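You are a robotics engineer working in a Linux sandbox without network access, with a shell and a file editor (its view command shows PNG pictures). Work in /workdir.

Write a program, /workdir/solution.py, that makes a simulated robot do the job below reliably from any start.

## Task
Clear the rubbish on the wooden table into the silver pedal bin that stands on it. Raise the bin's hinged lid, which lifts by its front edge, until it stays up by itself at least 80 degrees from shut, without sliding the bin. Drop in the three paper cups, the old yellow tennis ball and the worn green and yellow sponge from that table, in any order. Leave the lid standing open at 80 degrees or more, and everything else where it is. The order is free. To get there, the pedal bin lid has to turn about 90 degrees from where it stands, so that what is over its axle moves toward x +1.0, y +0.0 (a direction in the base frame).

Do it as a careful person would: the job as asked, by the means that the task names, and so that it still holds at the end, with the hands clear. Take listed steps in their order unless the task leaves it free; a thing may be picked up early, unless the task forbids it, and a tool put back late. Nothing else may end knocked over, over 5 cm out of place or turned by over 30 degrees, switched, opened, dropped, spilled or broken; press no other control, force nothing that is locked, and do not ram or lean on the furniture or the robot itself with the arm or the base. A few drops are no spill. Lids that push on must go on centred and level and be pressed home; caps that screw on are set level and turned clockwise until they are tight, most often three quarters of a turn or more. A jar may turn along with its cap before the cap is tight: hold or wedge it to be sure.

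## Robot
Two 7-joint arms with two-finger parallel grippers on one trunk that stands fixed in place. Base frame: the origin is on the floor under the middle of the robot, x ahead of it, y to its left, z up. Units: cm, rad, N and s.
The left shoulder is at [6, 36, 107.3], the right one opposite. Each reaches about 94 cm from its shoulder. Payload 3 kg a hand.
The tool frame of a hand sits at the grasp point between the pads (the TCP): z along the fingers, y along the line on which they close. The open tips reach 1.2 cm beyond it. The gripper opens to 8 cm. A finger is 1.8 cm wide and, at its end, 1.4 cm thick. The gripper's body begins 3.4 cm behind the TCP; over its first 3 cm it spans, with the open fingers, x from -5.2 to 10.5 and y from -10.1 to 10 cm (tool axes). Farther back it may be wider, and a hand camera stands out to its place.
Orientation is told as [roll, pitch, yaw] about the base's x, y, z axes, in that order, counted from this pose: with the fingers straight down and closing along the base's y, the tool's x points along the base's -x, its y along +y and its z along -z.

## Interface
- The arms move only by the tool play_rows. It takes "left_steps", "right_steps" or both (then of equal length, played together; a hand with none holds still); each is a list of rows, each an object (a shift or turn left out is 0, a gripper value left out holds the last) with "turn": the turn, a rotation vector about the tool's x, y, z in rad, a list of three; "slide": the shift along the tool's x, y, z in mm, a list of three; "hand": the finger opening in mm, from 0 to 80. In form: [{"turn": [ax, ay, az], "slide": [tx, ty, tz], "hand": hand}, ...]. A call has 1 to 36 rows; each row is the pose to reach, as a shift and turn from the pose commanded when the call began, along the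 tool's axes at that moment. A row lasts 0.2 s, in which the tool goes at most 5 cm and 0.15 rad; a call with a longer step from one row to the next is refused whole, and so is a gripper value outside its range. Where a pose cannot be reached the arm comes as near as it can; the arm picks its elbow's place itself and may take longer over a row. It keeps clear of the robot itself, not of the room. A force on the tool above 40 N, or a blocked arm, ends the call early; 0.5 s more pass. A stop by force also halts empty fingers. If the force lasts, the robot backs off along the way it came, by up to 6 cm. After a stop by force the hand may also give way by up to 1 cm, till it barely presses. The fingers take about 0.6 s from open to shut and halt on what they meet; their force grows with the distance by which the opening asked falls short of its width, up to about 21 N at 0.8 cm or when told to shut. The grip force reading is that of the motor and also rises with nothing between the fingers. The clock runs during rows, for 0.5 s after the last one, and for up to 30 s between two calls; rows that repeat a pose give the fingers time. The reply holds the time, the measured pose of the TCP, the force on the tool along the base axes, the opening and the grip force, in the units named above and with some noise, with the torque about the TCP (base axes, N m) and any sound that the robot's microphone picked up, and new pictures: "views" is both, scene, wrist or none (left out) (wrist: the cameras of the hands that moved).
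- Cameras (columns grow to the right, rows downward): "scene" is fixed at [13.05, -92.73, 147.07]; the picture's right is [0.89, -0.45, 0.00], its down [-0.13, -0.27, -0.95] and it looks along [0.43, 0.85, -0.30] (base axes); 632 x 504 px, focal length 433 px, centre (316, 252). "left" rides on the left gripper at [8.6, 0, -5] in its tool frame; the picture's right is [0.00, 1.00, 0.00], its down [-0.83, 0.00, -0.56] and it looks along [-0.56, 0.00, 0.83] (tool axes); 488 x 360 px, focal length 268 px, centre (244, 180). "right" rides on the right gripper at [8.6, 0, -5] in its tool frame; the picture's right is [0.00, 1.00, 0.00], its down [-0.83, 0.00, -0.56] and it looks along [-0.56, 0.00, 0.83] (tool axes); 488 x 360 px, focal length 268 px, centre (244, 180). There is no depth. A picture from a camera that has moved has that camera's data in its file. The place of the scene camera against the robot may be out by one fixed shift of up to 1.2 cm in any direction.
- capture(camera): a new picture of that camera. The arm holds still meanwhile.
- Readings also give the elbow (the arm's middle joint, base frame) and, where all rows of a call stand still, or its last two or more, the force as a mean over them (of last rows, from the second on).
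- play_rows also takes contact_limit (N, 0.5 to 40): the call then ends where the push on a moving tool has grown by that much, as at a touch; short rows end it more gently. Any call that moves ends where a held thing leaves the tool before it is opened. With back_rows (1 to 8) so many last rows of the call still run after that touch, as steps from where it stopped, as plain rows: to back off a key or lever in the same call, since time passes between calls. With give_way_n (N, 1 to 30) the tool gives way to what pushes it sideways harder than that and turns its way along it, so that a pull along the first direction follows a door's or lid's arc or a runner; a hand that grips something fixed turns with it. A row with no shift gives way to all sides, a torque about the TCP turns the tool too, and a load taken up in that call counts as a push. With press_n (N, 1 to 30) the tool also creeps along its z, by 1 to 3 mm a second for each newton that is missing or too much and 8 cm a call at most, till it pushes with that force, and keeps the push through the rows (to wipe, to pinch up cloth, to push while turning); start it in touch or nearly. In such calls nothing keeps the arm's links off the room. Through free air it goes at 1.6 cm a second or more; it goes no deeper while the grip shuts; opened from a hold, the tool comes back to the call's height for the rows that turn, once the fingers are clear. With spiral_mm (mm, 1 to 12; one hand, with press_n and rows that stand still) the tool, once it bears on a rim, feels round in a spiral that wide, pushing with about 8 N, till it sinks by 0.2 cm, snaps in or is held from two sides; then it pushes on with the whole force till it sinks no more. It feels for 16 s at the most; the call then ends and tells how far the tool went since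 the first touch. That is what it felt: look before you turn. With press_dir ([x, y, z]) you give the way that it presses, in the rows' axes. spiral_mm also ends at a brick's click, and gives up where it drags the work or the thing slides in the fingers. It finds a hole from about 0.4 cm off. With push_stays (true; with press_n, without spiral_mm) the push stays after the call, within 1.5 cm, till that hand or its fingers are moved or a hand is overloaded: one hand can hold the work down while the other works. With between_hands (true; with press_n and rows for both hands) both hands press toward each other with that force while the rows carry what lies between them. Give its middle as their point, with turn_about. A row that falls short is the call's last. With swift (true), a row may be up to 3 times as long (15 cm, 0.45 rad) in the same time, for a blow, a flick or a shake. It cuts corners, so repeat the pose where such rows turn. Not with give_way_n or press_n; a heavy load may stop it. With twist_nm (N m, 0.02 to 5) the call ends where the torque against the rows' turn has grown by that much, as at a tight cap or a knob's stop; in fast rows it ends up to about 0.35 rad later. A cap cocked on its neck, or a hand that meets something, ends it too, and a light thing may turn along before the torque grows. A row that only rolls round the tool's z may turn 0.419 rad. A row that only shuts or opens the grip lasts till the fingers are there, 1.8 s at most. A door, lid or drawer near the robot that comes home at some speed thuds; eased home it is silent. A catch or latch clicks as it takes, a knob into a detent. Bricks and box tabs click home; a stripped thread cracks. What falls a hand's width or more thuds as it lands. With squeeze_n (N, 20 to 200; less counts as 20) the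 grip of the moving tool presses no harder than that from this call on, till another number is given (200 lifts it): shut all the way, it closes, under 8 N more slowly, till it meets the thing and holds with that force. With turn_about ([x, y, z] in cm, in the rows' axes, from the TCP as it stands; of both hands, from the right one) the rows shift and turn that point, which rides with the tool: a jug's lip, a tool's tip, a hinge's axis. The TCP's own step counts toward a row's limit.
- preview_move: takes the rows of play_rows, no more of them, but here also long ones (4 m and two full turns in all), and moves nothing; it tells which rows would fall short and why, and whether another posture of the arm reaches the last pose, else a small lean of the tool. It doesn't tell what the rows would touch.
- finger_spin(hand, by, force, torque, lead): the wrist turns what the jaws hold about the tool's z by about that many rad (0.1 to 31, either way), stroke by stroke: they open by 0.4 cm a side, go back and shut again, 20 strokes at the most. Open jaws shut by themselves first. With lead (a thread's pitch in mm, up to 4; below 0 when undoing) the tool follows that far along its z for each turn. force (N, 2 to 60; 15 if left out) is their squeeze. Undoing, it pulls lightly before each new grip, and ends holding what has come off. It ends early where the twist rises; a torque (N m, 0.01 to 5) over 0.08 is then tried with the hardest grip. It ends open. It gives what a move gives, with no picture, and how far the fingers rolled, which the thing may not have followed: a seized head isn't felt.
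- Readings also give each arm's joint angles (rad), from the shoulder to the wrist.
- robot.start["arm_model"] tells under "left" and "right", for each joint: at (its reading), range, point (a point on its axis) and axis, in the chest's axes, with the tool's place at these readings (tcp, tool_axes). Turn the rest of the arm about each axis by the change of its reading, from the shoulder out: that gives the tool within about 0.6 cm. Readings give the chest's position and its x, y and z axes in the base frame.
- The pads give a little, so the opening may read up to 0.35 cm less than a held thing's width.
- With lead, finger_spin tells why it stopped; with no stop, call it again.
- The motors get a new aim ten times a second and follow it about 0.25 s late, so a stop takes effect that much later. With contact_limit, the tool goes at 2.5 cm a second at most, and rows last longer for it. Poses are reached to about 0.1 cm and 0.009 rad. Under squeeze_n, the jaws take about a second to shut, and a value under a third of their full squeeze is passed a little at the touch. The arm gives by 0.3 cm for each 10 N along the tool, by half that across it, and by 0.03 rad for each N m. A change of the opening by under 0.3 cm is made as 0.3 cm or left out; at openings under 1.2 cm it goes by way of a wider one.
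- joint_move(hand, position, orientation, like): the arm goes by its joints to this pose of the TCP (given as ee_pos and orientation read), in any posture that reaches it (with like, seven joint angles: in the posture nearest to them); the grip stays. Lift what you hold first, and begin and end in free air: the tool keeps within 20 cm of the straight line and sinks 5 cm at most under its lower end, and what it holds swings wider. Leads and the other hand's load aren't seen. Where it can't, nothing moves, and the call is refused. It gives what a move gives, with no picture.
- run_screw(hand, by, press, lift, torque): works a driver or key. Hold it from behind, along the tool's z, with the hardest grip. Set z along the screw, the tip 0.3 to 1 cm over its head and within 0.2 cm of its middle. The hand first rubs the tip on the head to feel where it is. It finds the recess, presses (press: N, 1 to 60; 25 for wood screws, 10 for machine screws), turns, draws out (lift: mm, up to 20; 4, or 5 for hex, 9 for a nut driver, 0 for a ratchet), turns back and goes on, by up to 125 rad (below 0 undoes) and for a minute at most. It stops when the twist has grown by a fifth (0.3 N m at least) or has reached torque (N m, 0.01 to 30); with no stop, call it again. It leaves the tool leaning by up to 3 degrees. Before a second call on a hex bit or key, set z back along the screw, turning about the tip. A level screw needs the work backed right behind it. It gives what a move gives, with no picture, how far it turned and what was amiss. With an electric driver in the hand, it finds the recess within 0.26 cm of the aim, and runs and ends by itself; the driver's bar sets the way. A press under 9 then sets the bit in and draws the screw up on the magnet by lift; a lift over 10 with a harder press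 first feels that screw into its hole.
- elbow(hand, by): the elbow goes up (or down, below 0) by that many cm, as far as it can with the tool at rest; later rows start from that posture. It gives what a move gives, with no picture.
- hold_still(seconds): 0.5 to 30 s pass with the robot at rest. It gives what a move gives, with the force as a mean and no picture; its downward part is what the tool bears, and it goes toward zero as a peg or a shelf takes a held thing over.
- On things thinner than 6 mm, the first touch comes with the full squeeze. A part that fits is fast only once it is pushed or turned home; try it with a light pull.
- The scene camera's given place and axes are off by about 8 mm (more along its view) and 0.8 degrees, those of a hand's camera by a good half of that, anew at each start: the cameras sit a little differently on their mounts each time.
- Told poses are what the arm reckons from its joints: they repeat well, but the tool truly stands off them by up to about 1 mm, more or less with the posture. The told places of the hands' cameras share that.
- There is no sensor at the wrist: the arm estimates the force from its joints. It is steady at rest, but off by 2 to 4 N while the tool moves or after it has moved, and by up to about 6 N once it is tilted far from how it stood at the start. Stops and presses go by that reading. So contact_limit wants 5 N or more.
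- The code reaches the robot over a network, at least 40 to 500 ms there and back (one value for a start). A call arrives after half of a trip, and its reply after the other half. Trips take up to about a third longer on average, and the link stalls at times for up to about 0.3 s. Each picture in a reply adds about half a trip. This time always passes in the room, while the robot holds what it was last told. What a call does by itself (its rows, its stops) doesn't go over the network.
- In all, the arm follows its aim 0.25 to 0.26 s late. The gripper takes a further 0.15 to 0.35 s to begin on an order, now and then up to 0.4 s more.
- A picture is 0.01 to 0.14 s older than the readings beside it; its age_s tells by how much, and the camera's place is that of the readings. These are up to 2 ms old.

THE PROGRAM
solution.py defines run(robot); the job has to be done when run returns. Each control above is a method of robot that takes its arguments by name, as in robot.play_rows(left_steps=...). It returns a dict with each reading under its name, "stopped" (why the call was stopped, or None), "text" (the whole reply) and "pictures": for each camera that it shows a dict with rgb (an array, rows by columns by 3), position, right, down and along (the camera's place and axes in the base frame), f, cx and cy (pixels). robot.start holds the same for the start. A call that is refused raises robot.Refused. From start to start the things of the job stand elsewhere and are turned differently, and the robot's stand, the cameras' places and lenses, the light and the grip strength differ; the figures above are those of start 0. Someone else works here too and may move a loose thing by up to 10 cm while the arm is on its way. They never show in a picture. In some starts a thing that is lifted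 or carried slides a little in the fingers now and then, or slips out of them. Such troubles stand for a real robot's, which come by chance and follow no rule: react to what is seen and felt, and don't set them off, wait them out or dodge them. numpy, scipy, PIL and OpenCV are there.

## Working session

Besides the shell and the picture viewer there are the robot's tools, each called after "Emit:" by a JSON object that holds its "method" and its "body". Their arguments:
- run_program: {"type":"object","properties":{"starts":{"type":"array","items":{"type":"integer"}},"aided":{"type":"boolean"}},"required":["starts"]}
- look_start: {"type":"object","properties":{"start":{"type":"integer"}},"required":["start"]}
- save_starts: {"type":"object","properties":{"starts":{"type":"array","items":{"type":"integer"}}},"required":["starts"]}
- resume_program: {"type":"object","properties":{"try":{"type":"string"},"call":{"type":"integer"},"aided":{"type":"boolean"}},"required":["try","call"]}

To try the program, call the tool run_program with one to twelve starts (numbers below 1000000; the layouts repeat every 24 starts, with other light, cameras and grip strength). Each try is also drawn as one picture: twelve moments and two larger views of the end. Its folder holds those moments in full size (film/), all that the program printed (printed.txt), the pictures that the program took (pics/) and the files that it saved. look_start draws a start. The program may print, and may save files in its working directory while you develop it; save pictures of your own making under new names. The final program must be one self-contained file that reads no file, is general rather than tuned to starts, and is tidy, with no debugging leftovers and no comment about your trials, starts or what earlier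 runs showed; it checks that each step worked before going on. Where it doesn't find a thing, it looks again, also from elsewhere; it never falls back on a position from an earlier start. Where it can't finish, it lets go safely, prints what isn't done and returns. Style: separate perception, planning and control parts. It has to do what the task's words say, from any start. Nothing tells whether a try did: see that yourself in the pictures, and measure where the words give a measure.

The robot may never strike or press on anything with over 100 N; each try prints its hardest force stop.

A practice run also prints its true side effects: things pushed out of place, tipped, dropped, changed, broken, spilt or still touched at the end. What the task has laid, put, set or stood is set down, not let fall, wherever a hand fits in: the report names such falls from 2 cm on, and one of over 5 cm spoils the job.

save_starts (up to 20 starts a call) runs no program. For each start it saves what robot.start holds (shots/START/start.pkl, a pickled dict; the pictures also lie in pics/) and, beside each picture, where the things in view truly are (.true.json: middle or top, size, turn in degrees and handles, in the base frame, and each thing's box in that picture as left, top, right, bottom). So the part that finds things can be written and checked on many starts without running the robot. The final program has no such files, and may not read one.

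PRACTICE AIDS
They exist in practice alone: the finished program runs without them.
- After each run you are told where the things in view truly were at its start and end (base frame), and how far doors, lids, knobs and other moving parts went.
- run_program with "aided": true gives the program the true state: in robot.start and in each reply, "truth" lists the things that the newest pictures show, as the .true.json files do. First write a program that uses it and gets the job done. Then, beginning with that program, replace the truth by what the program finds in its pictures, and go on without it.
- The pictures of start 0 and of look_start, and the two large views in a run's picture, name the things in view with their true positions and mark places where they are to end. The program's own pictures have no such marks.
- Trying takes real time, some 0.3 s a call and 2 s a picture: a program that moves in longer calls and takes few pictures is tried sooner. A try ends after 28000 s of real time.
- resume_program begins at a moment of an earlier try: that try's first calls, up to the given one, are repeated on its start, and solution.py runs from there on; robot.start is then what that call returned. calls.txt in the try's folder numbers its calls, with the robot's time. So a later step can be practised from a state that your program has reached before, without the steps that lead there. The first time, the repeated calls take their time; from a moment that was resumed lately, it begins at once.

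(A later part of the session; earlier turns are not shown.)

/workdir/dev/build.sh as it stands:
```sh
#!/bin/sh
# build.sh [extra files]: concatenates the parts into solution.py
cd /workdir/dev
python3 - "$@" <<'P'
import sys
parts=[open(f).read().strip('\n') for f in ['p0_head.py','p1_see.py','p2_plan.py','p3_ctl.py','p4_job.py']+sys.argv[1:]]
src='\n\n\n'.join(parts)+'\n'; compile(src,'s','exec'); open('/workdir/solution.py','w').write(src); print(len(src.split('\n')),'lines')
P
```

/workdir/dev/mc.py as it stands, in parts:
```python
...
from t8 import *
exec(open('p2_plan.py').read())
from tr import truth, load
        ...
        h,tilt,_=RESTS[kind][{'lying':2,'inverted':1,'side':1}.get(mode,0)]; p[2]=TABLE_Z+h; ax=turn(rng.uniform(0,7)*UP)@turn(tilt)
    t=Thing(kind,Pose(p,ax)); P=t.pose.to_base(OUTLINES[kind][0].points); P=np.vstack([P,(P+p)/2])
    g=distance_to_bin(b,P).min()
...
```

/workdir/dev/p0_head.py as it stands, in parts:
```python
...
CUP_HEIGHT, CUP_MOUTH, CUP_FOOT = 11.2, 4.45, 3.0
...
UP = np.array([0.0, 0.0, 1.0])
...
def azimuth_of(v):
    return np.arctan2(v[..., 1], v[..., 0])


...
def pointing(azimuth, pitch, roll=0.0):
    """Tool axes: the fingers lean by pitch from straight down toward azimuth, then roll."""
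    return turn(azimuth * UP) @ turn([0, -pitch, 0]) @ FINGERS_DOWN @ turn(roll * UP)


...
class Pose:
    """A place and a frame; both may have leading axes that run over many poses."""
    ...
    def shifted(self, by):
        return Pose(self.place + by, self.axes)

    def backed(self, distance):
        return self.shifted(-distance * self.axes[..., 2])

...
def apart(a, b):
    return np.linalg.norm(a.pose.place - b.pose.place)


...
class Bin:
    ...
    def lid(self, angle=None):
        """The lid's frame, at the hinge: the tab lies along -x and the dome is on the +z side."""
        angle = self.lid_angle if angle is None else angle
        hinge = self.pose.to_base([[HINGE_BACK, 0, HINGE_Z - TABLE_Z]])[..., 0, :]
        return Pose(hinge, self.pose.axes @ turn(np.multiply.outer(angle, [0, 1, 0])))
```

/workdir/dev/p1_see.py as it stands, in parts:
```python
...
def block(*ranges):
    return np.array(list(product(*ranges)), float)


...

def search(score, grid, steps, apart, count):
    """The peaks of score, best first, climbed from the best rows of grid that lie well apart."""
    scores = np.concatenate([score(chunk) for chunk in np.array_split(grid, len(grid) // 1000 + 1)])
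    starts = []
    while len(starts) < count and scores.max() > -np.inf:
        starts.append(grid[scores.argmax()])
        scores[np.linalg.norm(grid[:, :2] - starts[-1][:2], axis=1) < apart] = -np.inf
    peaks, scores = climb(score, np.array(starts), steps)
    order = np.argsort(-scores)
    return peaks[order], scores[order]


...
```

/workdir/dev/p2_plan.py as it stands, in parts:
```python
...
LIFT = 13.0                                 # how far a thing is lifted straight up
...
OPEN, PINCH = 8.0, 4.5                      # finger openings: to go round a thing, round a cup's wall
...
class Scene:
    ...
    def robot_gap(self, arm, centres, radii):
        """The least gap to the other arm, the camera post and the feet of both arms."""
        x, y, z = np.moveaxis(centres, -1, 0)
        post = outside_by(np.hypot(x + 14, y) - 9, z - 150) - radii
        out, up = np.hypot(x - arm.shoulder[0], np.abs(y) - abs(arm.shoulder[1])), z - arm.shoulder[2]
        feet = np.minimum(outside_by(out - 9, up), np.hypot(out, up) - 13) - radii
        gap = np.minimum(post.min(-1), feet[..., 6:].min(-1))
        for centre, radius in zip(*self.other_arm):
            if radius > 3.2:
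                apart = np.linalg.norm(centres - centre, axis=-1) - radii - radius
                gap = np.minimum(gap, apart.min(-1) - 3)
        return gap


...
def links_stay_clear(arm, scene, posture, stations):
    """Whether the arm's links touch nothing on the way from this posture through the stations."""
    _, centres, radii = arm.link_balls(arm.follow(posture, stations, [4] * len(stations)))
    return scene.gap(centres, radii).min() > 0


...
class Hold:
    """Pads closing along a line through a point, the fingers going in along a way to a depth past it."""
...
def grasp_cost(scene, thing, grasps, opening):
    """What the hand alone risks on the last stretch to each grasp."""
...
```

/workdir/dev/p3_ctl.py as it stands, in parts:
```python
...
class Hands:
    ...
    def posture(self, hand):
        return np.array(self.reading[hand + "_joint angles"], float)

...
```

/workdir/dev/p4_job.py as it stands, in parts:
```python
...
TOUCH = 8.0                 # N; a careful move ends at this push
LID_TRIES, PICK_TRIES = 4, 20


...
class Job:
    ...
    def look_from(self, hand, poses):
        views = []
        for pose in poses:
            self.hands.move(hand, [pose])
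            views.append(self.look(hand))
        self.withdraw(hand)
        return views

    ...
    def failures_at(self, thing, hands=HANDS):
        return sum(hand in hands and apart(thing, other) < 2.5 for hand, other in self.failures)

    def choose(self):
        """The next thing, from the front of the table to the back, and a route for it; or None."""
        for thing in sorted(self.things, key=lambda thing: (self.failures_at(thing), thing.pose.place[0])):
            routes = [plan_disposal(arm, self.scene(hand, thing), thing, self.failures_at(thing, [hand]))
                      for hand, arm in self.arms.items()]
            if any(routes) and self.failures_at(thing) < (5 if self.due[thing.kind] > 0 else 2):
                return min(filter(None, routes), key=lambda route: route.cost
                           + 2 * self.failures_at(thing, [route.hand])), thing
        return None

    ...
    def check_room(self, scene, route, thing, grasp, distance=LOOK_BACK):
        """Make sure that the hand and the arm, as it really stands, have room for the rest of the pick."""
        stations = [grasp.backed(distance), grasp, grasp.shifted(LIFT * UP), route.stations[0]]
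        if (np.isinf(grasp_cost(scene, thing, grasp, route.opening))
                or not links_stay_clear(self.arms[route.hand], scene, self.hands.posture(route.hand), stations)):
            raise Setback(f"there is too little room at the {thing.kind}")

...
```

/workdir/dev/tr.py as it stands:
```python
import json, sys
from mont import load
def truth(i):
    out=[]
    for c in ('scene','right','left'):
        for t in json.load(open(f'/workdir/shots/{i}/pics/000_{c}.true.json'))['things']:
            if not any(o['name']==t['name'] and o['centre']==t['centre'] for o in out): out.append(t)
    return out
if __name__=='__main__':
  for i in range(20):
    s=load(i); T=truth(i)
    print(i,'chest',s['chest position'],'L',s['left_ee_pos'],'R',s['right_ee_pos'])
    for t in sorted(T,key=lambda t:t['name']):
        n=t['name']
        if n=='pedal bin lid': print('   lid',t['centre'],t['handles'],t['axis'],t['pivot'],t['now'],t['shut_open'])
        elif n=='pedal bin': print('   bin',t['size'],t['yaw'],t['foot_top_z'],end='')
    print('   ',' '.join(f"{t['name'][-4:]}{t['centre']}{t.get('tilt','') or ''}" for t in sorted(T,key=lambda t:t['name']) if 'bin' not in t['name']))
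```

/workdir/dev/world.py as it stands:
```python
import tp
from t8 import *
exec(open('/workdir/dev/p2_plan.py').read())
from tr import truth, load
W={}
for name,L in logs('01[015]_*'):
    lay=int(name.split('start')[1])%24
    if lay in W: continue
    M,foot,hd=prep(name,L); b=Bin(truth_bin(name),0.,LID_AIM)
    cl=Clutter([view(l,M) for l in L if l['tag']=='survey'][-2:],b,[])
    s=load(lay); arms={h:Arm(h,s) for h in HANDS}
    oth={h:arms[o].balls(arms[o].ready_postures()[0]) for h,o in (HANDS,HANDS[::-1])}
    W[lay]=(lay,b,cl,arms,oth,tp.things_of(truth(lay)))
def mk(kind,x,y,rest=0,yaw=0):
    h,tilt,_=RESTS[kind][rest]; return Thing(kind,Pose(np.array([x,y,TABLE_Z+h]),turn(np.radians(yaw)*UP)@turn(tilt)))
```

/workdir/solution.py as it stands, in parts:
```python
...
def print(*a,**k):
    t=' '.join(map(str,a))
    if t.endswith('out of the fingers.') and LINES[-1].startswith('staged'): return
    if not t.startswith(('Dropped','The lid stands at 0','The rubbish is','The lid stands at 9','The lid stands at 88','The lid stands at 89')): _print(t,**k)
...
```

Emit:
{"method": "run_program", "body": {"starts": [108,109,110,111,112,113,114,115,121,133,134,138]}}

```text
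start 108: the program ran to its end; ended at 370 s after 147 calls; force stops 0; side effects: none; picture: runs/026_start108/film.png
truly, at the start (base frame, cm): pedal bin lid middle [64.9, 0.0, 112.3], turned to -0.0 degrees (shut 0.0, open 94.0); paper cup middle [60.2, -24.1, 81.6], turned 180.0 degrees; pedal bin middle [65.0, 0.0, 93.2], turned -90.0 degrees; paper cup middle [50.5, 38.5, 81.6], turned -77.0 degrees; paper cup middle [72.4, -22.8, 81.6], turned -25.0 degrees; tennis ball middle [68.6, 20.1, 79.3], turned 131.0 degrees; sponge middle [28.4, 34.1, 77.6]
truly, at the end (base frame, cm): pedal bin lid middle [78.6, 0.0, 123.5], turned to 88.4 degrees (shut 0.0, open 94.0); pedal bin middle [65.0, 0.0, 93.2], turned -90.0 degrees; paper cup middle [68.8, 3.8, 97.3], turned -3.0 degrees
truly, parts that move: pedal bin lid turns from 0 (shut) to 94 (open) degrees: -0 at the start, -0 to 88.4 on the way, 88.4 at the end; pedal turns from 0 (shut) to 6 (open) degrees: -0 at the start, -0 to -0 on the way, -0 at the end; table box left latch turns from 0 (shut) to 150 (open) degrees: 148 at the start, 148 to 148 on the way, 148 at the end; table box carry handle turns from 0 (shut) to 92 (open) degrees: -0 at the start, -0 to -0 on the way, -0 at the end
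The lid stands at 85 degrees.
   sponge [28.3 33.9] up1.0 s0.95/0.98 d0.7 left c7.5 n43 tilt40 o8.0
The lid stands at 85 degrees.

start 109: the program ran to its end; ended at 348 s after 147 calls; force stops 0; side effects: none; picture: runs/026_start109/film.png
truly, at the start (base frame, cm): pedal bin lid middle [74.9, 5.0, 112.3], turned to -0.0 degrees (shut 0.0, open 94.0); paper cup middle [61.5, -26.2, 81.6], turned -25.0 degrees; pedal bin middle [75.0, 5.0, 93.2], turned -90.0 degrees; paper cup middle [87.4, 28.7, 81.6], turned 47.0 degrees; paper cup middle [76.0, -21.3, 81.6], turned -118.0 degrees; tennis ball middle [61.4, 41.0, 79.3], turned 49.0 degrees; sponge middle [53.8, 11.8, 77.6]
truly, at the end (base frame, cm): pedal bin lid middle [88.8, 5.0, 123.5], turned to 89.4 degrees (shut 0.0, open 94.0); pedal bin middle [75.0, 5.0, 93.2], turned -90.0 degrees; paper cup middle [78.6, 1.7, 97.3], turned 48.0 degrees
truly, parts that move: pedal bin lid turns from 0 (shut) to 94 (open) degrees: -0 at the start, -0 to 89.4 on the way, 89.4 at the end; pedal turns from 0 (shut) to 6 (open) degrees: -0 at the start, -0 to -0 on the way, -0 at the end; table box left latch turns from 0 (shut) to 150 (open) degrees: 148 at the start, 148 to 148 on the way, 148 at the end; table box right latch turns from 0 (shut) to 150 (open) degrees: 148 at the start, 148 to 148 on the way, 148 at the end; table box carry handle turns from 0 (shut) to 92 (open) degrees: -0 at the start, -0 to -0 on the way, -0 at the end
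   sponge [53.5 11.7] up1.0 s0.91/0.85 d0.1 right c7.8 n42 tilt20 o8.0

start 110: the program ran to its end; ended at 347 s after 147 calls; force stops 0; side effects: none; picture: runs/026_start110/film.png
truly, at the start (base frame, cm): pedal bin lid middle [64.9, -10.0, 112.3], turned to -0.0 degrees (shut 0.0, open 94.0); paper cup middle [56.1, -31.8, 81.6], turned -81.0 degrees; pedal bin middle [65.0, -10.0, 93.2], turned -90.0 degrees; paper cup middle [54.2, 10.6, 81.6], turned -32.0 degrees; paper cup middle [88.9, -28.0, 81.6], turned 80.0 degrees; tennis ball middle [70.1, 13.5, 79.3], turned 27.0 degrees; sponge middle [53.6, 25.7, 77.6]
truly, at the end (base frame, cm): pedal bin lid middle [78.7, -10.0, 123.5], turned to 89.2 degrees (shut 0.0, open 94.0); pedal bin middle [65.0, -10.0, 93.2], turned -90.0 degrees
truly, parts that move: pedal bin lid turns from 0 (shut) to 94 (open) degrees: -0 at the start, -0 to 89.2 on the way, 89.2 at the end; pedal turns from 0 (shut) to 6 (open) degrees: -0 at the start, -0 to -0 on the way, -0 at the end; table box left latch turns from 0 (shut) to 150 (open) degrees: 148 at the start, 148 to 148 on the way, 148 at the end; table box carry handle turns from 0 (shut) to 92 (open) degrees: -0 at the start, -0 to -0 on the way, -0 at the end

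start 111: the program ran to its end; ended at 384 s after 149 calls; force stops 0; side effects: none; picture: runs/026_start111/film.png
truly, at the start (base frame, cm): pedal bin lid middle [64.9, 0.0, 112.3], turned to -0.0 degrees (shut 0.0, open 94.0); paper cup middle [58.2, -29.7, 81.6], turned 34.0 degrees; pedal bin middle [65.0, 0.0, 93.2], turned -90.0 degrees; paper cup middle [71.9, 28.6, 81.6], turned 112.0 degrees; paper cup middle [81.2, -26.0, 81.6], turned 168.0 degrees; tennis ball middle [52.7, 38.1, 79.3], turned 8.0 degrees; sponge middle [59.7, 22.0, 77.6]
truly, at the end (base frame, cm): pedal bin lid middle [78.7, 0.0, 123.5], turned to 89.2 degrees (shut 0.0, open 94.0); pedal bin middle [65.0, 0.0, 93.2], turned -90.0 degrees
truly, parts that move: pedal bin lid turns from 0 (shut) to 94 (open) degrees: -0 at the start, -0 to 89.2 on the way, 89.2 at the end; pedal turns from 0 (shut) to 6 (open) degrees: -0 at the start, -0 to -0 on the way, -0 at the end; table box left latch turns from 0 (shut) to 150 (open) degrees: 148 at the start, 148 to 148 on the way, 148 at the end; table box carry handle turns from 0 (shut) to 92 (open) degrees: -0 at the start, -0 to -0 on the way, -0 at the end; table box right latch turns from 0 (shut) to 150 (open) degrees: 148 at the start, 148 to 148 on the way, 148 at the end
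The lid stands at 86 degrees.
The lid stands at 86 degrees.

start 112: the program ran to its end; ended at 371 s after 147 calls; force stops 0; side effects: none; picture: runs/026_start112/film.png
truly, at the start (base frame, cm): pedal bin lid middle [59.9, -5.0, 112.3], turned to -0.0 degrees (shut 0.0, open 94.0); paper cup middle [61.7, -35.6, 81.6], turned -132.0 degrees; pedal bin middle [60.0, -5.0, 93.2], turned -90.0 degrees; paper cup middle [46.1, 33.6, 81.6], turned -21.0 degrees; paper cup middle [80.7, -32.5, 81.6], turned -124.0 degrees; tennis ball middle [66.6, 29.7, 79.3], turned -6.0 degrees; sponge middle [34.4, -14.3, 77.6]
truly, at the end (base frame, cm): pedal bin lid middle [73.7, -5.0, 123.5], turned to 89.2 degrees (shut 0.0, open 94.0); pedal bin middle [60.0, -5.0, 93.2], turned -90.0 degrees; paper cup middle [56.3, -8.1, 96.3], turned -64.0 degrees
truly, parts that move: pedal bin lid turns from 0 (shut) to 94 (open) degrees: -0 at the start, -0 to 89.2 on the way, 89.2 at the end; pedal turns from 0 (shut) to 6 (open) degrees: -0 at the start, -0 to -0 on the way, -0 at the end; table box left latch turns from 0 (shut) to 150 (open) degrees: 148 at the start, 148 to 148 on the way, 148 at the end; table box carry handle turns from 0 (shut) to 92 (open) degrees: -0 at the start, -0 to -0 on the way, -0 at the end; table box right latch turns from 0 (shut) to 150 (open) degrees: 148 at the start, 148 to 148 on the way, 148 at the end

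start 113: the program ran to its end; ended at 380 s after 149 calls; force stops 0; side effects: none; picture: runs/026_start113/film.png
truly, at the start (base frame, cm): pedal bin lid middle [59.9, 10.0, 112.3], turned to -0.0 degrees (shut 0.0, open 94.0); paper cup middle [47.5, -21.9, 81.6], turned 85.0 degrees; pedal bin middle [60.0, 10.0, 93.2], turned -90.0 degrees; paper cup middle [51.6, 40.4, 81.6], turned -93.0 degrees; paper cup middle [59.6, -18.7, 81.6], turned -177.0 degrees; tennis ball middle [64.2, 40.8, 79.3], turned 95.0 degrees; sponge middle [34.4, 11.9, 77.6]
truly, at the end (base frame, cm): pedal bin lid middle [74.1, 10.0, 123.5], turned to 90.8 degrees (shut 0.0, open 94.0); pedal bin middle [60.0, 10.0, 93.2], turned -90.0 degrees
truly, parts that move: pedal bin lid turns from 0 (shut) to 94 (open) degrees: -0 at the start, -0 to 90.8 on the way, 90.8 at the end; pedal turns from 0 (shut) to 6 (open) degrees: -0 at the start, -0 to -0 on the way, -0 at the end; table box left latch turns from 0 (shut) to 150 (open) degrees: 148 at the start, 148 to 148 on the way, 148 at the end; table box carry handle turns from 0 (shut) to 92 (open) degrees: -0 at the start, -0 to -0 on the way, -0 at the end; table box right latch turns from 0 (shut) to 150 (open) degrees: 148 at the start, 148 to 148 on the way, 148 at the end

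start 114: the program ran to its end; ended at 436 s after 165 calls; force stops 0; side effects: none; picture: runs/026_start114/film.png
truly, at the start (base frame, cm): pedal bin lid middle [59.9, 15.0, 112.3], turned to -0.0 degrees (shut 0.0, open 94.0); paper cup middle [50.7, -9.0, 81.6], turned -171.0 degrees; pedal bin middle [60.0, 15.0, 93.2], turned -90.0 degrees; paper cup middle [47.9, 42.0, 81.6], turned 77.0 degrees; paper cup middle [68.8, -7.0, 81.6], turned 38.0 degrees; tennis ball middle [82.2, 40.9, 79.3], turned -101.0 degrees; sponge middle [26.6, 23.4, 77.6]
truly, at the end (base frame, cm): pedal bin lid middle [73.9, 15.0, 123.5], turned to 89.8 degrees (shut 0.0, open 94.0); pedal bin middle [60.0, 15.0, 93.2], turned -90.0 degrees
truly, parts that move: pedal bin lid turns from 0 (shut) to 94 (open) degrees: -0 at the start, -0 to 89.8 on the way, 89.8 at the end; pedal turns from 0 (shut) to 6 (open) degrees: -0 at the start, -0 to -0 on the way, -0 at the end; table box left latch turns from 0 (shut) to 150 (open) degrees: 148 at the start, 148 to 148 on the way, 148 at the end; table box carry handle turns from 0 (shut) to 92 (open) degrees: -0 at the start, -0 to -0 on the way, -0 at the end

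start 115: the program ran to its end; ended at 392 s after 151 calls; force stops 0; side effects: none; picture: runs/026_start115/film.png
truly, at the start (base frame, cm): pedal bin lid middle [59.9, -5.0, 112.3], turned to -0.0 degrees (shut 0.0, open 94.0); paper cup middle [68.9, -29.7, 81.6], turned -51.0 degrees; pedal bin middle [60.0, -5.0, 93.2], turned -90.0 degrees; paper cup middle [45.9, 26.9, 81.6], turned 160.0 degrees; paper cup middle [83.5, -23.5, 81.6], turned -83.0 degrees; tennis ball middle [60.6, 21.6, 79.3], turned 22.0 degrees; sponge middle [28.9, 26.6, 77.6]
truly, at the end (base frame, cm): pedal bin lid middle [73.7, -5.0, 123.5], turned to 88.9 degrees (shut 0.0, open 94.0); pedal bin middle [60.0, -5.0, 93.2], turned -90.0 degrees
truly, parts that move: pedal bin lid turns from 0 (shut) to 94 (open) degrees: -0 at the start, -0 to 88.9 on the way, 88.9 at the end; pedal turns from 0 (shut) to 6 (open) degrees: -0 at the start, -0 to -0 on the way, -0 at the end; table box left latch turns from 0 (shut) to 150 (open) degrees: 148 at the start, 148 to 148 on the way, 148 at the end; table box carry handle turns from 0 (shut) to 92 (open) degrees: -0 at the start, -0 to -0 on the way, -0 at the end

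start 121: the program ran to its end; ended at 440 s after 149 calls; force stops 0; side effects: none; picture: runs/026_start121/film.png
truly, at the start (base frame, cm): pedal bin lid middle [64.9, 10.0, 112.3], turned to -0.0 degrees (shut 0.0, open 94.0); paper cup middle [70.5, -18.7, 81.6], turned 103.0 degrees; pedal bin middle [65.0, 10.0, 93.2], turned -90.0 degrees; paper cup middle [72.9, 37.2, 81.6], turned 85.0 degrees; paper cup middle [83.8, -1.3, 81.6], turned 83.0 degrees; tennis ball middle [84.6, 35.8, 79.3], turned 122.0 degrees; sponge middle [36.2, 23.2, 77.6]
truly, at the end (base frame, cm): pedal bin lid middle [79.0, 10.0, 123.5], turned to 90.3 degrees (shut 0.0, open 94.0); pedal bin middle [65.0, 10.0, 93.2], turned -90.0 degrees
truly, parts that move: pedal bin lid turns from 0 (shut) to 94 (open) degrees: -0 at the start, -0 to 90.3 on the way, 90.3 at the end; pedal turns from 0 (shut) to 6 (open) degrees: -0 at the start, -0 to -0 on the way, -0 at the end; table box left latch turns from 0 (shut) to 150 (open) degrees: 148 at the start, 148 to 148 on the way, 148 at the end; table box carry handle turns from 0 (shut) to 92 (open) degrees: -0 at the start, -0 to -0 on the way, -0 at the end

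start 133: the program ran to its end; ended at 374 s after 144 calls; force stops 0; side effects: none; picture: runs/026_start133/film.png
truly, at the start (base frame, cm): pedal bin lid middle [74.9, 5.0, 112.3], turned to -0.0 degrees (shut 0.0, open 94.0); paper cup middle [61.5, -26.2, 81.6], turned -25.0 degrees; pedal bin middle [75.0, 5.0, 93.2], turned -90.0 degrees; paper cup middle [87.4, 28.7, 81.6], turned 47.0 degrees; paper cup middle [76.0, -21.3, 81.6], turned -119.0 degrees; tennis ball middle [61.4, 41.0, 79.3], turned 49.0 degrees; sponge middle [53.8, 11.8, 77.6]
truly, at the end (base frame, cm): pedal bin lid middle [88.7, 5.0, 123.5], turned to 89.2 degrees (shut 0.0, open 94.0); pedal bin middle [75.0, 5.0, 93.2], turned -90.0 degrees
truly, parts that move: pedal bin lid turns from 0 (shut) to 94 (open) degrees: -0 at the start, -0 to 89.2 on the way, 89.2 at the end; pedal turns from 0 (shut) to 6 (open) degrees: -0 at the start, -0 to -0 on the way, -0 at the end; table box left latch turns from 0 (shut) to 150 (open) degrees: 148 at the start, 148 to 148 on the way, 148 at the end; table box right latch turns from 0 (shut) to 150 (open) degrees: 148 at the start, 148 to 148 on the way, 148 at the end; table box carry handle turns from 0 (shut) to 92 (open) degrees: -0 at the start, -0 to -0 on the way, -0 at the end
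   sponge [53.8 11.9] up1.0 s0.93/0.99 d0.7 left c6.3 n43 tilt40 o8.0

start 134: the program ran to its end; ended at 399 s after 151 calls; force stops 0; side effects: none; picture: runs/026_start134/film.png
truly, at the start (base frame, cm): pedal bin lid middle [64.9, -10.0, 112.3], turned to -0.0 degrees (shut 0.0, open 94.0); paper cup middle [56.1, -31.8, 81.6], turned -81.0 degrees; pedal bin middle [65.0, -10.0, 93.2], turned -90.0 degrees; paper cup middle [54.2, 10.6, 81.6], turned -32.0 degrees; paper cup middle [88.9, -28.0, 81.6], turned 80.0 degrees; tennis ball middle [70.1, 13.5, 79.3], turned 27.0 degrees; sponge middle [53.6, 25.7, 77.6]
truly, at the end (base frame, cm): pedal bin lid middle [78.8, -10.0, 123.5], turned to 89.4 degrees (shut 0.0, open 94.0); pedal bin middle [65.0, -10.0, 93.2], turned -90.0 degrees
truly, parts that move: pedal bin lid turns from 0 (shut) to 94 (open) degrees: -0 at the start, -0 to 89.4 on the way, 89.4 at the end; pedal turns from 0 (shut) to 6 (open) degrees: -0 at the start, -0 to -0 on the way, -0 at the end; table box left latch turns from 0 (shut) to 150 (open) degrees: 148 at the start, 148 to 148 on the way, 148 at the end; table box carry handle turns from 0 (shut) to 92 (open) degrees: -0 at the start, -0 to -0 on the way, -0 at the end

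start 138: the program ran to its end; ended at 419 s after 163 calls; force stops 0; side effects: none; picture: runs/026_start138/film.png
truly, at the start (base frame, cm): pedal bin lid middle [59.9, 15.0, 112.3], turned to -0.0 degrees (shut 0.0, open 94.0); paper cup middle [50.7, -9.0, 81.6], turned -170.0 degrees; pedal bin middle [60.0, 15.0, 93.2], turned -90.0 degrees; paper cup middle [47.9, 42.0, 81.6], turned 77.0 degrees; paper cup middle [68.8, -7.0, 81.6], turned 38.0 degrees; tennis ball middle [82.2, 40.9, 79.3], turned -101.0 degrees; sponge middle [26.6, 23.4, 77.6]
truly, at the end (base frame, cm): pedal bin lid middle [73.9, 15.0, 123.5], turned to 89.8 degrees (shut 0.0, open 94.0); pedal bin middle [60.0, 15.0, 93.2], turned -90.0 degrees
truly, parts that move: pedal bin lid turns from 0 (shut) to 94 (open) degrees: -0 at the start, -0 to 89.8 on the way, 89.8 at the end; pedal turns from 0 (shut) to 6 (open) degrees: -0 at the start, -0 to -0 on the way, -0 at the end; table box left latch turns from 0 (shut) to 150 (open) degrees: 148 at the start, 148 to 148 on the way, 148 at the end; table box carry handle turns from 0 (shut) to 92 (open) degrees: -0 at the start, -0 to -0 on the way, -0 at the end
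The lid stands at 1 degrees.
```

```bash
cd /workdir/runs; for d in 026_*; do echo -n "$d: "; grep -v -e POST -e ^bin $d/lines.txt | awk '{printf "%s ",$1}'; echo; done; cat 026_*/lines.txt | grep POST | sort -t q -k2 -r | head -8; grep -h "^cup" 026_start114/lines.txt 026_start138/lines.txt
```

```text
026_start108: sponge cup cup ball cup 
026_start109: sponge ball cup cup cup 
026_start110: sponge cup cup ball cup 
026_start111: ball cup sponge cup cup 
026_start112: sponge cup cup ball cup 
026_start113: sponge cup cup cup ball 
026_start114: cup cup cup ball sponge 
026_start115: sponge cup ball cup cup 
026_start121: sponge cup cup cup ball 
026_start133: sponge ball cup cup cup 
026_start134: sponge cup cup ball cup 
026_start138: cup cup cup ball sponge 
POST dq0.12 gap4.3/4.0 sh0.84 sw-0.5
POST dq0.11 gap3.4/3.4 sh0.66 sw-0.5
POST dq0.11 gap3.3/3.9 sh1.06 sw0.7
POST dq0.10 gap9.1/8.7 sh0.95 sw0.7
POST dq0.10 gap3.6/3.5 sh0.82 sw-0.5
POST dq0.10 gap11.5/11.4 sh0.82 sw-0.0
POST dq0.09 gap4.1/3.1 sh0.68 sw-0.5
POST dq0.09 gap12.5/12.8 sh0.88 sw0.7
cup [47.9 41.8] up1.0 s0.82/0.75 d0.2 left c1.1 n43 tilt11 o4.5
cup [50.6 -9.1] up1.0 s0.82/0.70 d0.2 left c0.4 n64 tilt5 o4.5
cup [68.8 -6.9] up1.0 s0.82/0.65 d0.3 right c0.9 n85 tilt5 o4.5
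cup [47.7 41.8] up1.0 s0.69/0.79 d0.3 left c0.6 n42 tilt11 o4.5
cup [50.6 -8.9] up1.0 s0.67/0.72 d0.7 left c0.4 n62 tilt5 o4.5
cup [69. -7.] up1.0 s0.83/0.61 d0.3 right c0.7 n83 tilt5 o4.5
```

View /workdir/runs/026_start121/film.png

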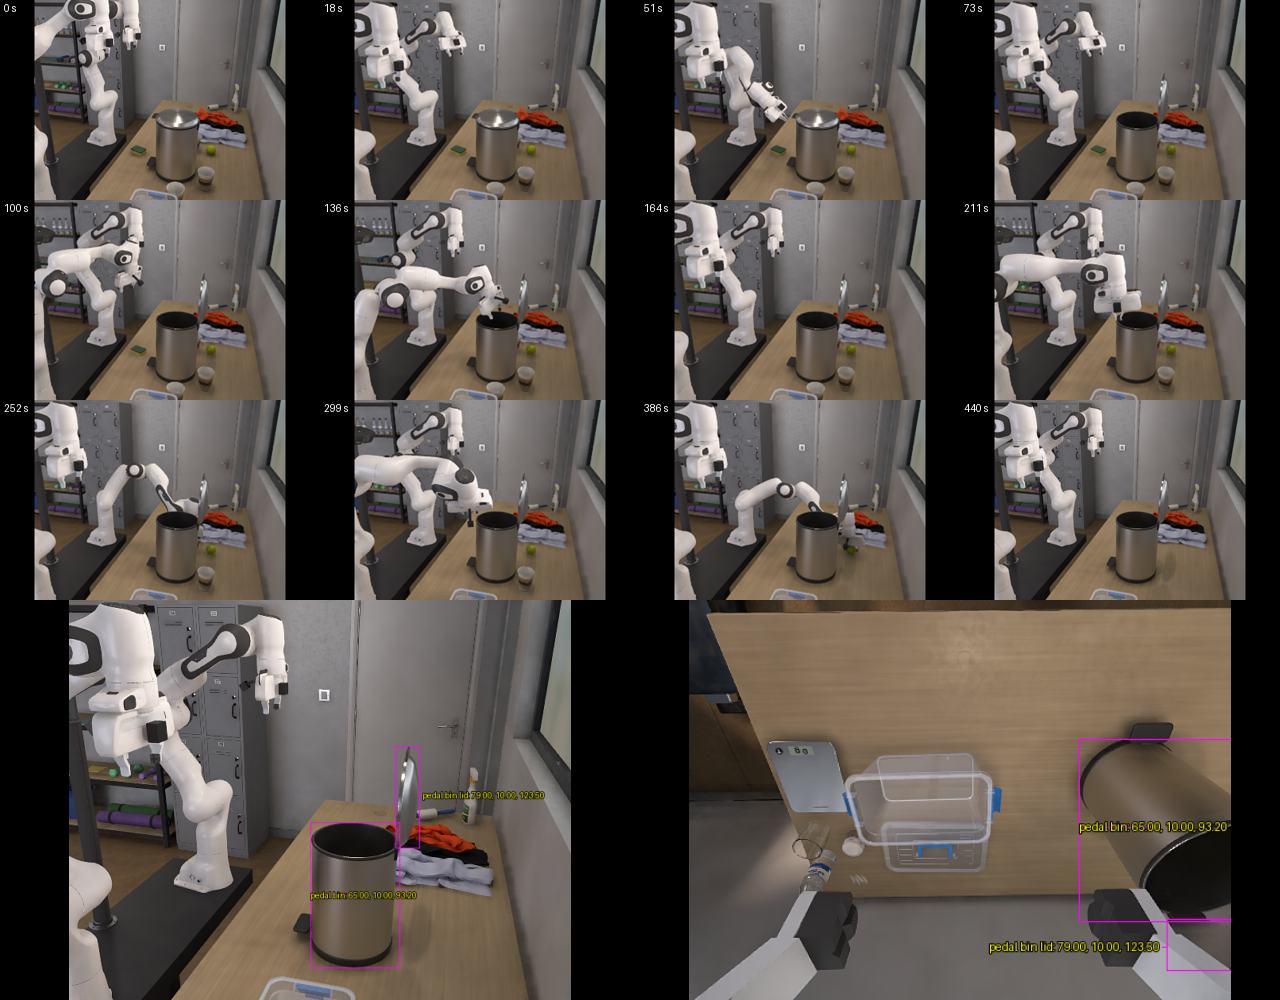

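```bash
cd /workdir/dev; sed -i 's/@turn(tilt)/@tilt/; s/OUTLINES\[kind\]\[0\]/WHOLE[kind]/' mc.py world.py; sed -i "s/exec(open('p2_plan.py').read())/import os; exec(open(os.environ.get('P2','p2_plan.py')).read())/" mc.py
(python3 mc.py cup 1 150 > o1.txt 2>&1 &  P2=p2_v3.py python3 mc.py cup 1 150 > o2.txt 2>&1; wait); cat o1.txt; tail -1 o2.txt
```

```text
1 cup [90.  2.] rel [25. -8.] gap 9.0 yaw 0 cost inf
19 cup [ 89. -18.] rel [ 29. -13.] gap 14.7 yaw 0 cost 16.0
cup n 150 none 1 >15 2 >8 3 median 0.9
cup n 150 none 1 >15 2 >8 3 median 0.8
```

```bash
cd /workdir/dev; (python3 mc.py lying 2 150 > o1.txt 2>&1 &  P2=p2_v3.py python3 mc.py lying 2 150 > o2.txt 2>&1; wait); cat o1.txt; tail -1 o2.txt
```

```text
15 cup [ 89. -30.] rel [ 24. -30.] gap 20.5 yaw -160 cost 30.9
1 cup [79. -4.] rel [ 14. -14.] gap 0.5 yaw 87 cost inf
1 cup [82. -3.] rel [ 17. -13.] gap 1.7 yaw 116 cost inf
14 cup [ 88. -24.] rel [ 23. -14.] gap 7.6 yaw 169 cost inf
12 cup [ 71. -19.] rel [  6. -19.] gap 3.7 yaw 6 cost inf
16 cup [ 92. -32.] rel [ 32. -27.] gap 21.8 yaw 108 cost 25.4
6 cup [79. -7.] rel [  9. -17.] gap 0.3 yaw 98 cost inf
12 cup [ 68. -17.] rel [  3. -17.] gap 0.2 yaw -11 cost inf
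1 cup [93. -1.] rel [ 28. -11.] gap 12.8 yaw 78 cost 20.0
17 cup [ 57. -20.] rel [ -3. -30.] gap 10.9 yaw 34 cost 15.5
1 cup [76. -3.] rel [ 11. -13.] gap 1.7 yaw -131 cost inf
13 cup [ 87. -12.] rel [ 12. -17.] gap 1.8 yaw 175 cost inf
6 cup [90.  0.] rel [ 20. -10.] gap 3.9 yaw 88 cost inf
13 cup [87. 30.] rel [12. 25.] gap 8.9 yaw 103 cost 22.1
0 cup [ 85. -40.] rel [ 10. -30.] gap 12.9 yaw 44 cost 25.1
1 cup [93.  8.] rel [28. -2.] gap 9.5 yaw -124 cost inf
6 cup [90.  1.] rel [20. -9.] gap 4.4 yaw -132 cost 23.7
14 cup [ 89. -25.] rel [ 24. -15.] gap 9.6 yaw -78 cost 42.9
lying n 150 none 10 >15 18 >8 32 median 3.7
lying n 150 none 10 >15 18 >8 32 median 3.5
```

```bash
cd /workdir/dev; sed -i '/#DBG/d' p1_see.py; awk 'length>110{print FILENAME":"FNR": "length": "$0}' p0_head.py p1_see.py p2_plan.py p3_ctl.py p4_job.py; ./build.sh; python3 - <<'E'
import ast,re,collections
src=open('/workdir/solution.py').read(); t=ast.parse(src)
names=[]
for n in ast.walk(t):
    if isinstance(n,(ast.FunctionDef,ast.ClassDef)): names.append(n.name)
for n in t.body:
    if isinstance(n,ast.Assign):
        for x in ast.walk(n.targets[0]):
            if isinstance(x,ast.Name): names.append(x.id)
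for n in names:
    if len(re.findall(r'\b'+n+r'\b',src))<2: print('unused',n)
print([n for n,c in collections.Counter(names).items() if c>1])
E
python3 -m pyflakes /workdir/solution.py 2>&1 | head -3
```

```text
p1_see.py:349: 111:     peaks, scores = search(score, start + block(span, span, [0], tilts, tilts, [0]), [1, 1, 1.5, *turns], 1, 3)
p2_plan.py:267: 112:     oddness = np.array([4 * s[0] ** 2 + s[1] ** 2 + 4 * (s[2] - 1.05) ** 2 + (s[3] - 1.4) ** 2 for s in styles])
p2_plan.py:301: 116:     by_rim = [Hold(centre + (CUP_MOUTH - 0.2) * out + CUP_HEIGHT / 2 * z, out, -z, depth, cost, PINCH, (-5, -15, 5))
p4_job.py:132: 114:             views += self.look_from(hand, [Pose(place, pointing(azimuth_of(self.bin.lid().place - place), 0.45))])
p4_job.py:230: 113:                 or not links_stay_clear(self.arms[route.hand], scene, self.hands.posture(route.hand), stations)):
p4_job.py:286: 117:     print("Not done: " + "; ".join(undone) + "." if undone else "The rubbish is in the bin and the lid stands open.")
1331 lines
unused __getitem__
['run', 'pose', '__init__', 'score', 'poses']
python3.13: No module named pyflakes
```

```bash
cd /workdir/dev; python3 - <<'E'
def sub(f,pairs):
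    p=open(f).read()
    for a,b in pairs:
        assert p.count(a)==1,(f,a,p.count(a)); p=p.replace(a,b)
    open(f,'w').write(p)
sub('p1_see.py',[
("""    peaks, scores = search(score, start + block(span, span, [0], tilts, tilts, [0]), [1, 1, 1.5, *turns], 1, 3)
""","""    grid = start + block(span, span, [0], tilts, tilts, [0])
    peaks, scores = search(score, grid, [1, 1, 1.5, *turns], 1, 3)
"""),
("def search(score, grid, steps, apart, count):","def search(score, grid, steps, spacing, count):"),
("axis=1) < apart] = -np.inf","axis=1) < spacing] = -np.inf"),
])
sub('p2_plan.py',[
("""                apart = np.linalg.norm(centres - centre, axis=-1) - radii - radius
                gap = np.minimum(gap, apart.min(-1) - 3)""","""                between = np.linalg.norm(centres - centre, axis=-1) - radii - radius
                gap = np.minimum(gap, between.min(-1) - 3)"""),
("""    oddness = np.array([4 * s[0] ** 2 + s[1] ** 2 + 4 * (s[2] - 1.05) ** 2 + (s[3] - 1.4) ** 2 for s in styles])
""","""    oddness = np.subtract(styles, [0, 0, 1.05, 1.4]) ** 2 @ [4, 1, 4, 1]
"""),
("""    by_rim = [Hold(centre + (CUP_MOUTH - 0.2) * out + CUP_HEIGHT / 2 * z, out, -z, depth, cost, PINCH, (-5, -15, 5))
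""","""    mouth = centre + CUP_HEIGHT / 2 * z
    by_rim = [Hold(mouth + (CUP_MOUTH - 0.2) * out, out, -z, depth, cost, PINCH, (-5, -15, 5))
"""),
])
sub('p4_job.py',[
("""            views += self.look_from(hand, [Pose(place, pointing(azimuth_of(self.bin.lid().place - place), 0.45))])
""","""            toward_hinge = azimuth_of(self.bin.lid().place - place)
            views += self.look_from(hand, [Pose(place, pointing(toward_hinge, 0.45))])
"""),
("""        stations = [grasp.backed(distance), grasp, grasp.shifted(LIFT * UP), route.stations[0]]
        if (np.isinf(grasp_cost(scene, thing, grasp, route.opening))
                or not links_stay_clear(self.arms[route.hand], scene, self.hands.posture(route.hand), stations)):
""","""        arm, posture = self.arms[route.hand], self.hands.posture(route.hand)
        stations = [grasp.backed(distance), grasp, grasp.shifted(LIFT * UP), route.stations[0]]
        if (np.isinf(grasp_cost(scene, thing, grasp, route.opening))
                or not links_stay_clear(arm, scene, posture, stations)):
"""),
("""    print("Not done: " + "; ".join(undone) + "." if undone else "The rubbish is in the bin and the lid stands open.")
""","""    if undone:
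        print(f"Not done: {'; '.join(undone)}.")
    else:
        print("The rubbish is in the bin and the lid stands open.")
"""),
("LID_TRIES, PICK_TRIES = 4, 20\n","LID_TRIES, PICK_TRIES, TRIES_AT_ONE_PLACE = 4, 24, 6\n"),
("""            if any(routes) and self.failures_at(thing) < (5 if self.due[thing.kind] > 0 else 2):
""","""            tries = TRIES_AT_ONE_PLACE if self.due[thing.kind] > 0 else 2
            if any(routes) and self.failures_at(thing) < tries:
"""),
])
E
./build.sh devtail.py; awk 'length>110{print FILENAME":"FNR": "length": "$0}' p0_head.py p1_see.py p2_plan.py p3_ctl.py p4_job.py
```

```text
1390 lines
```

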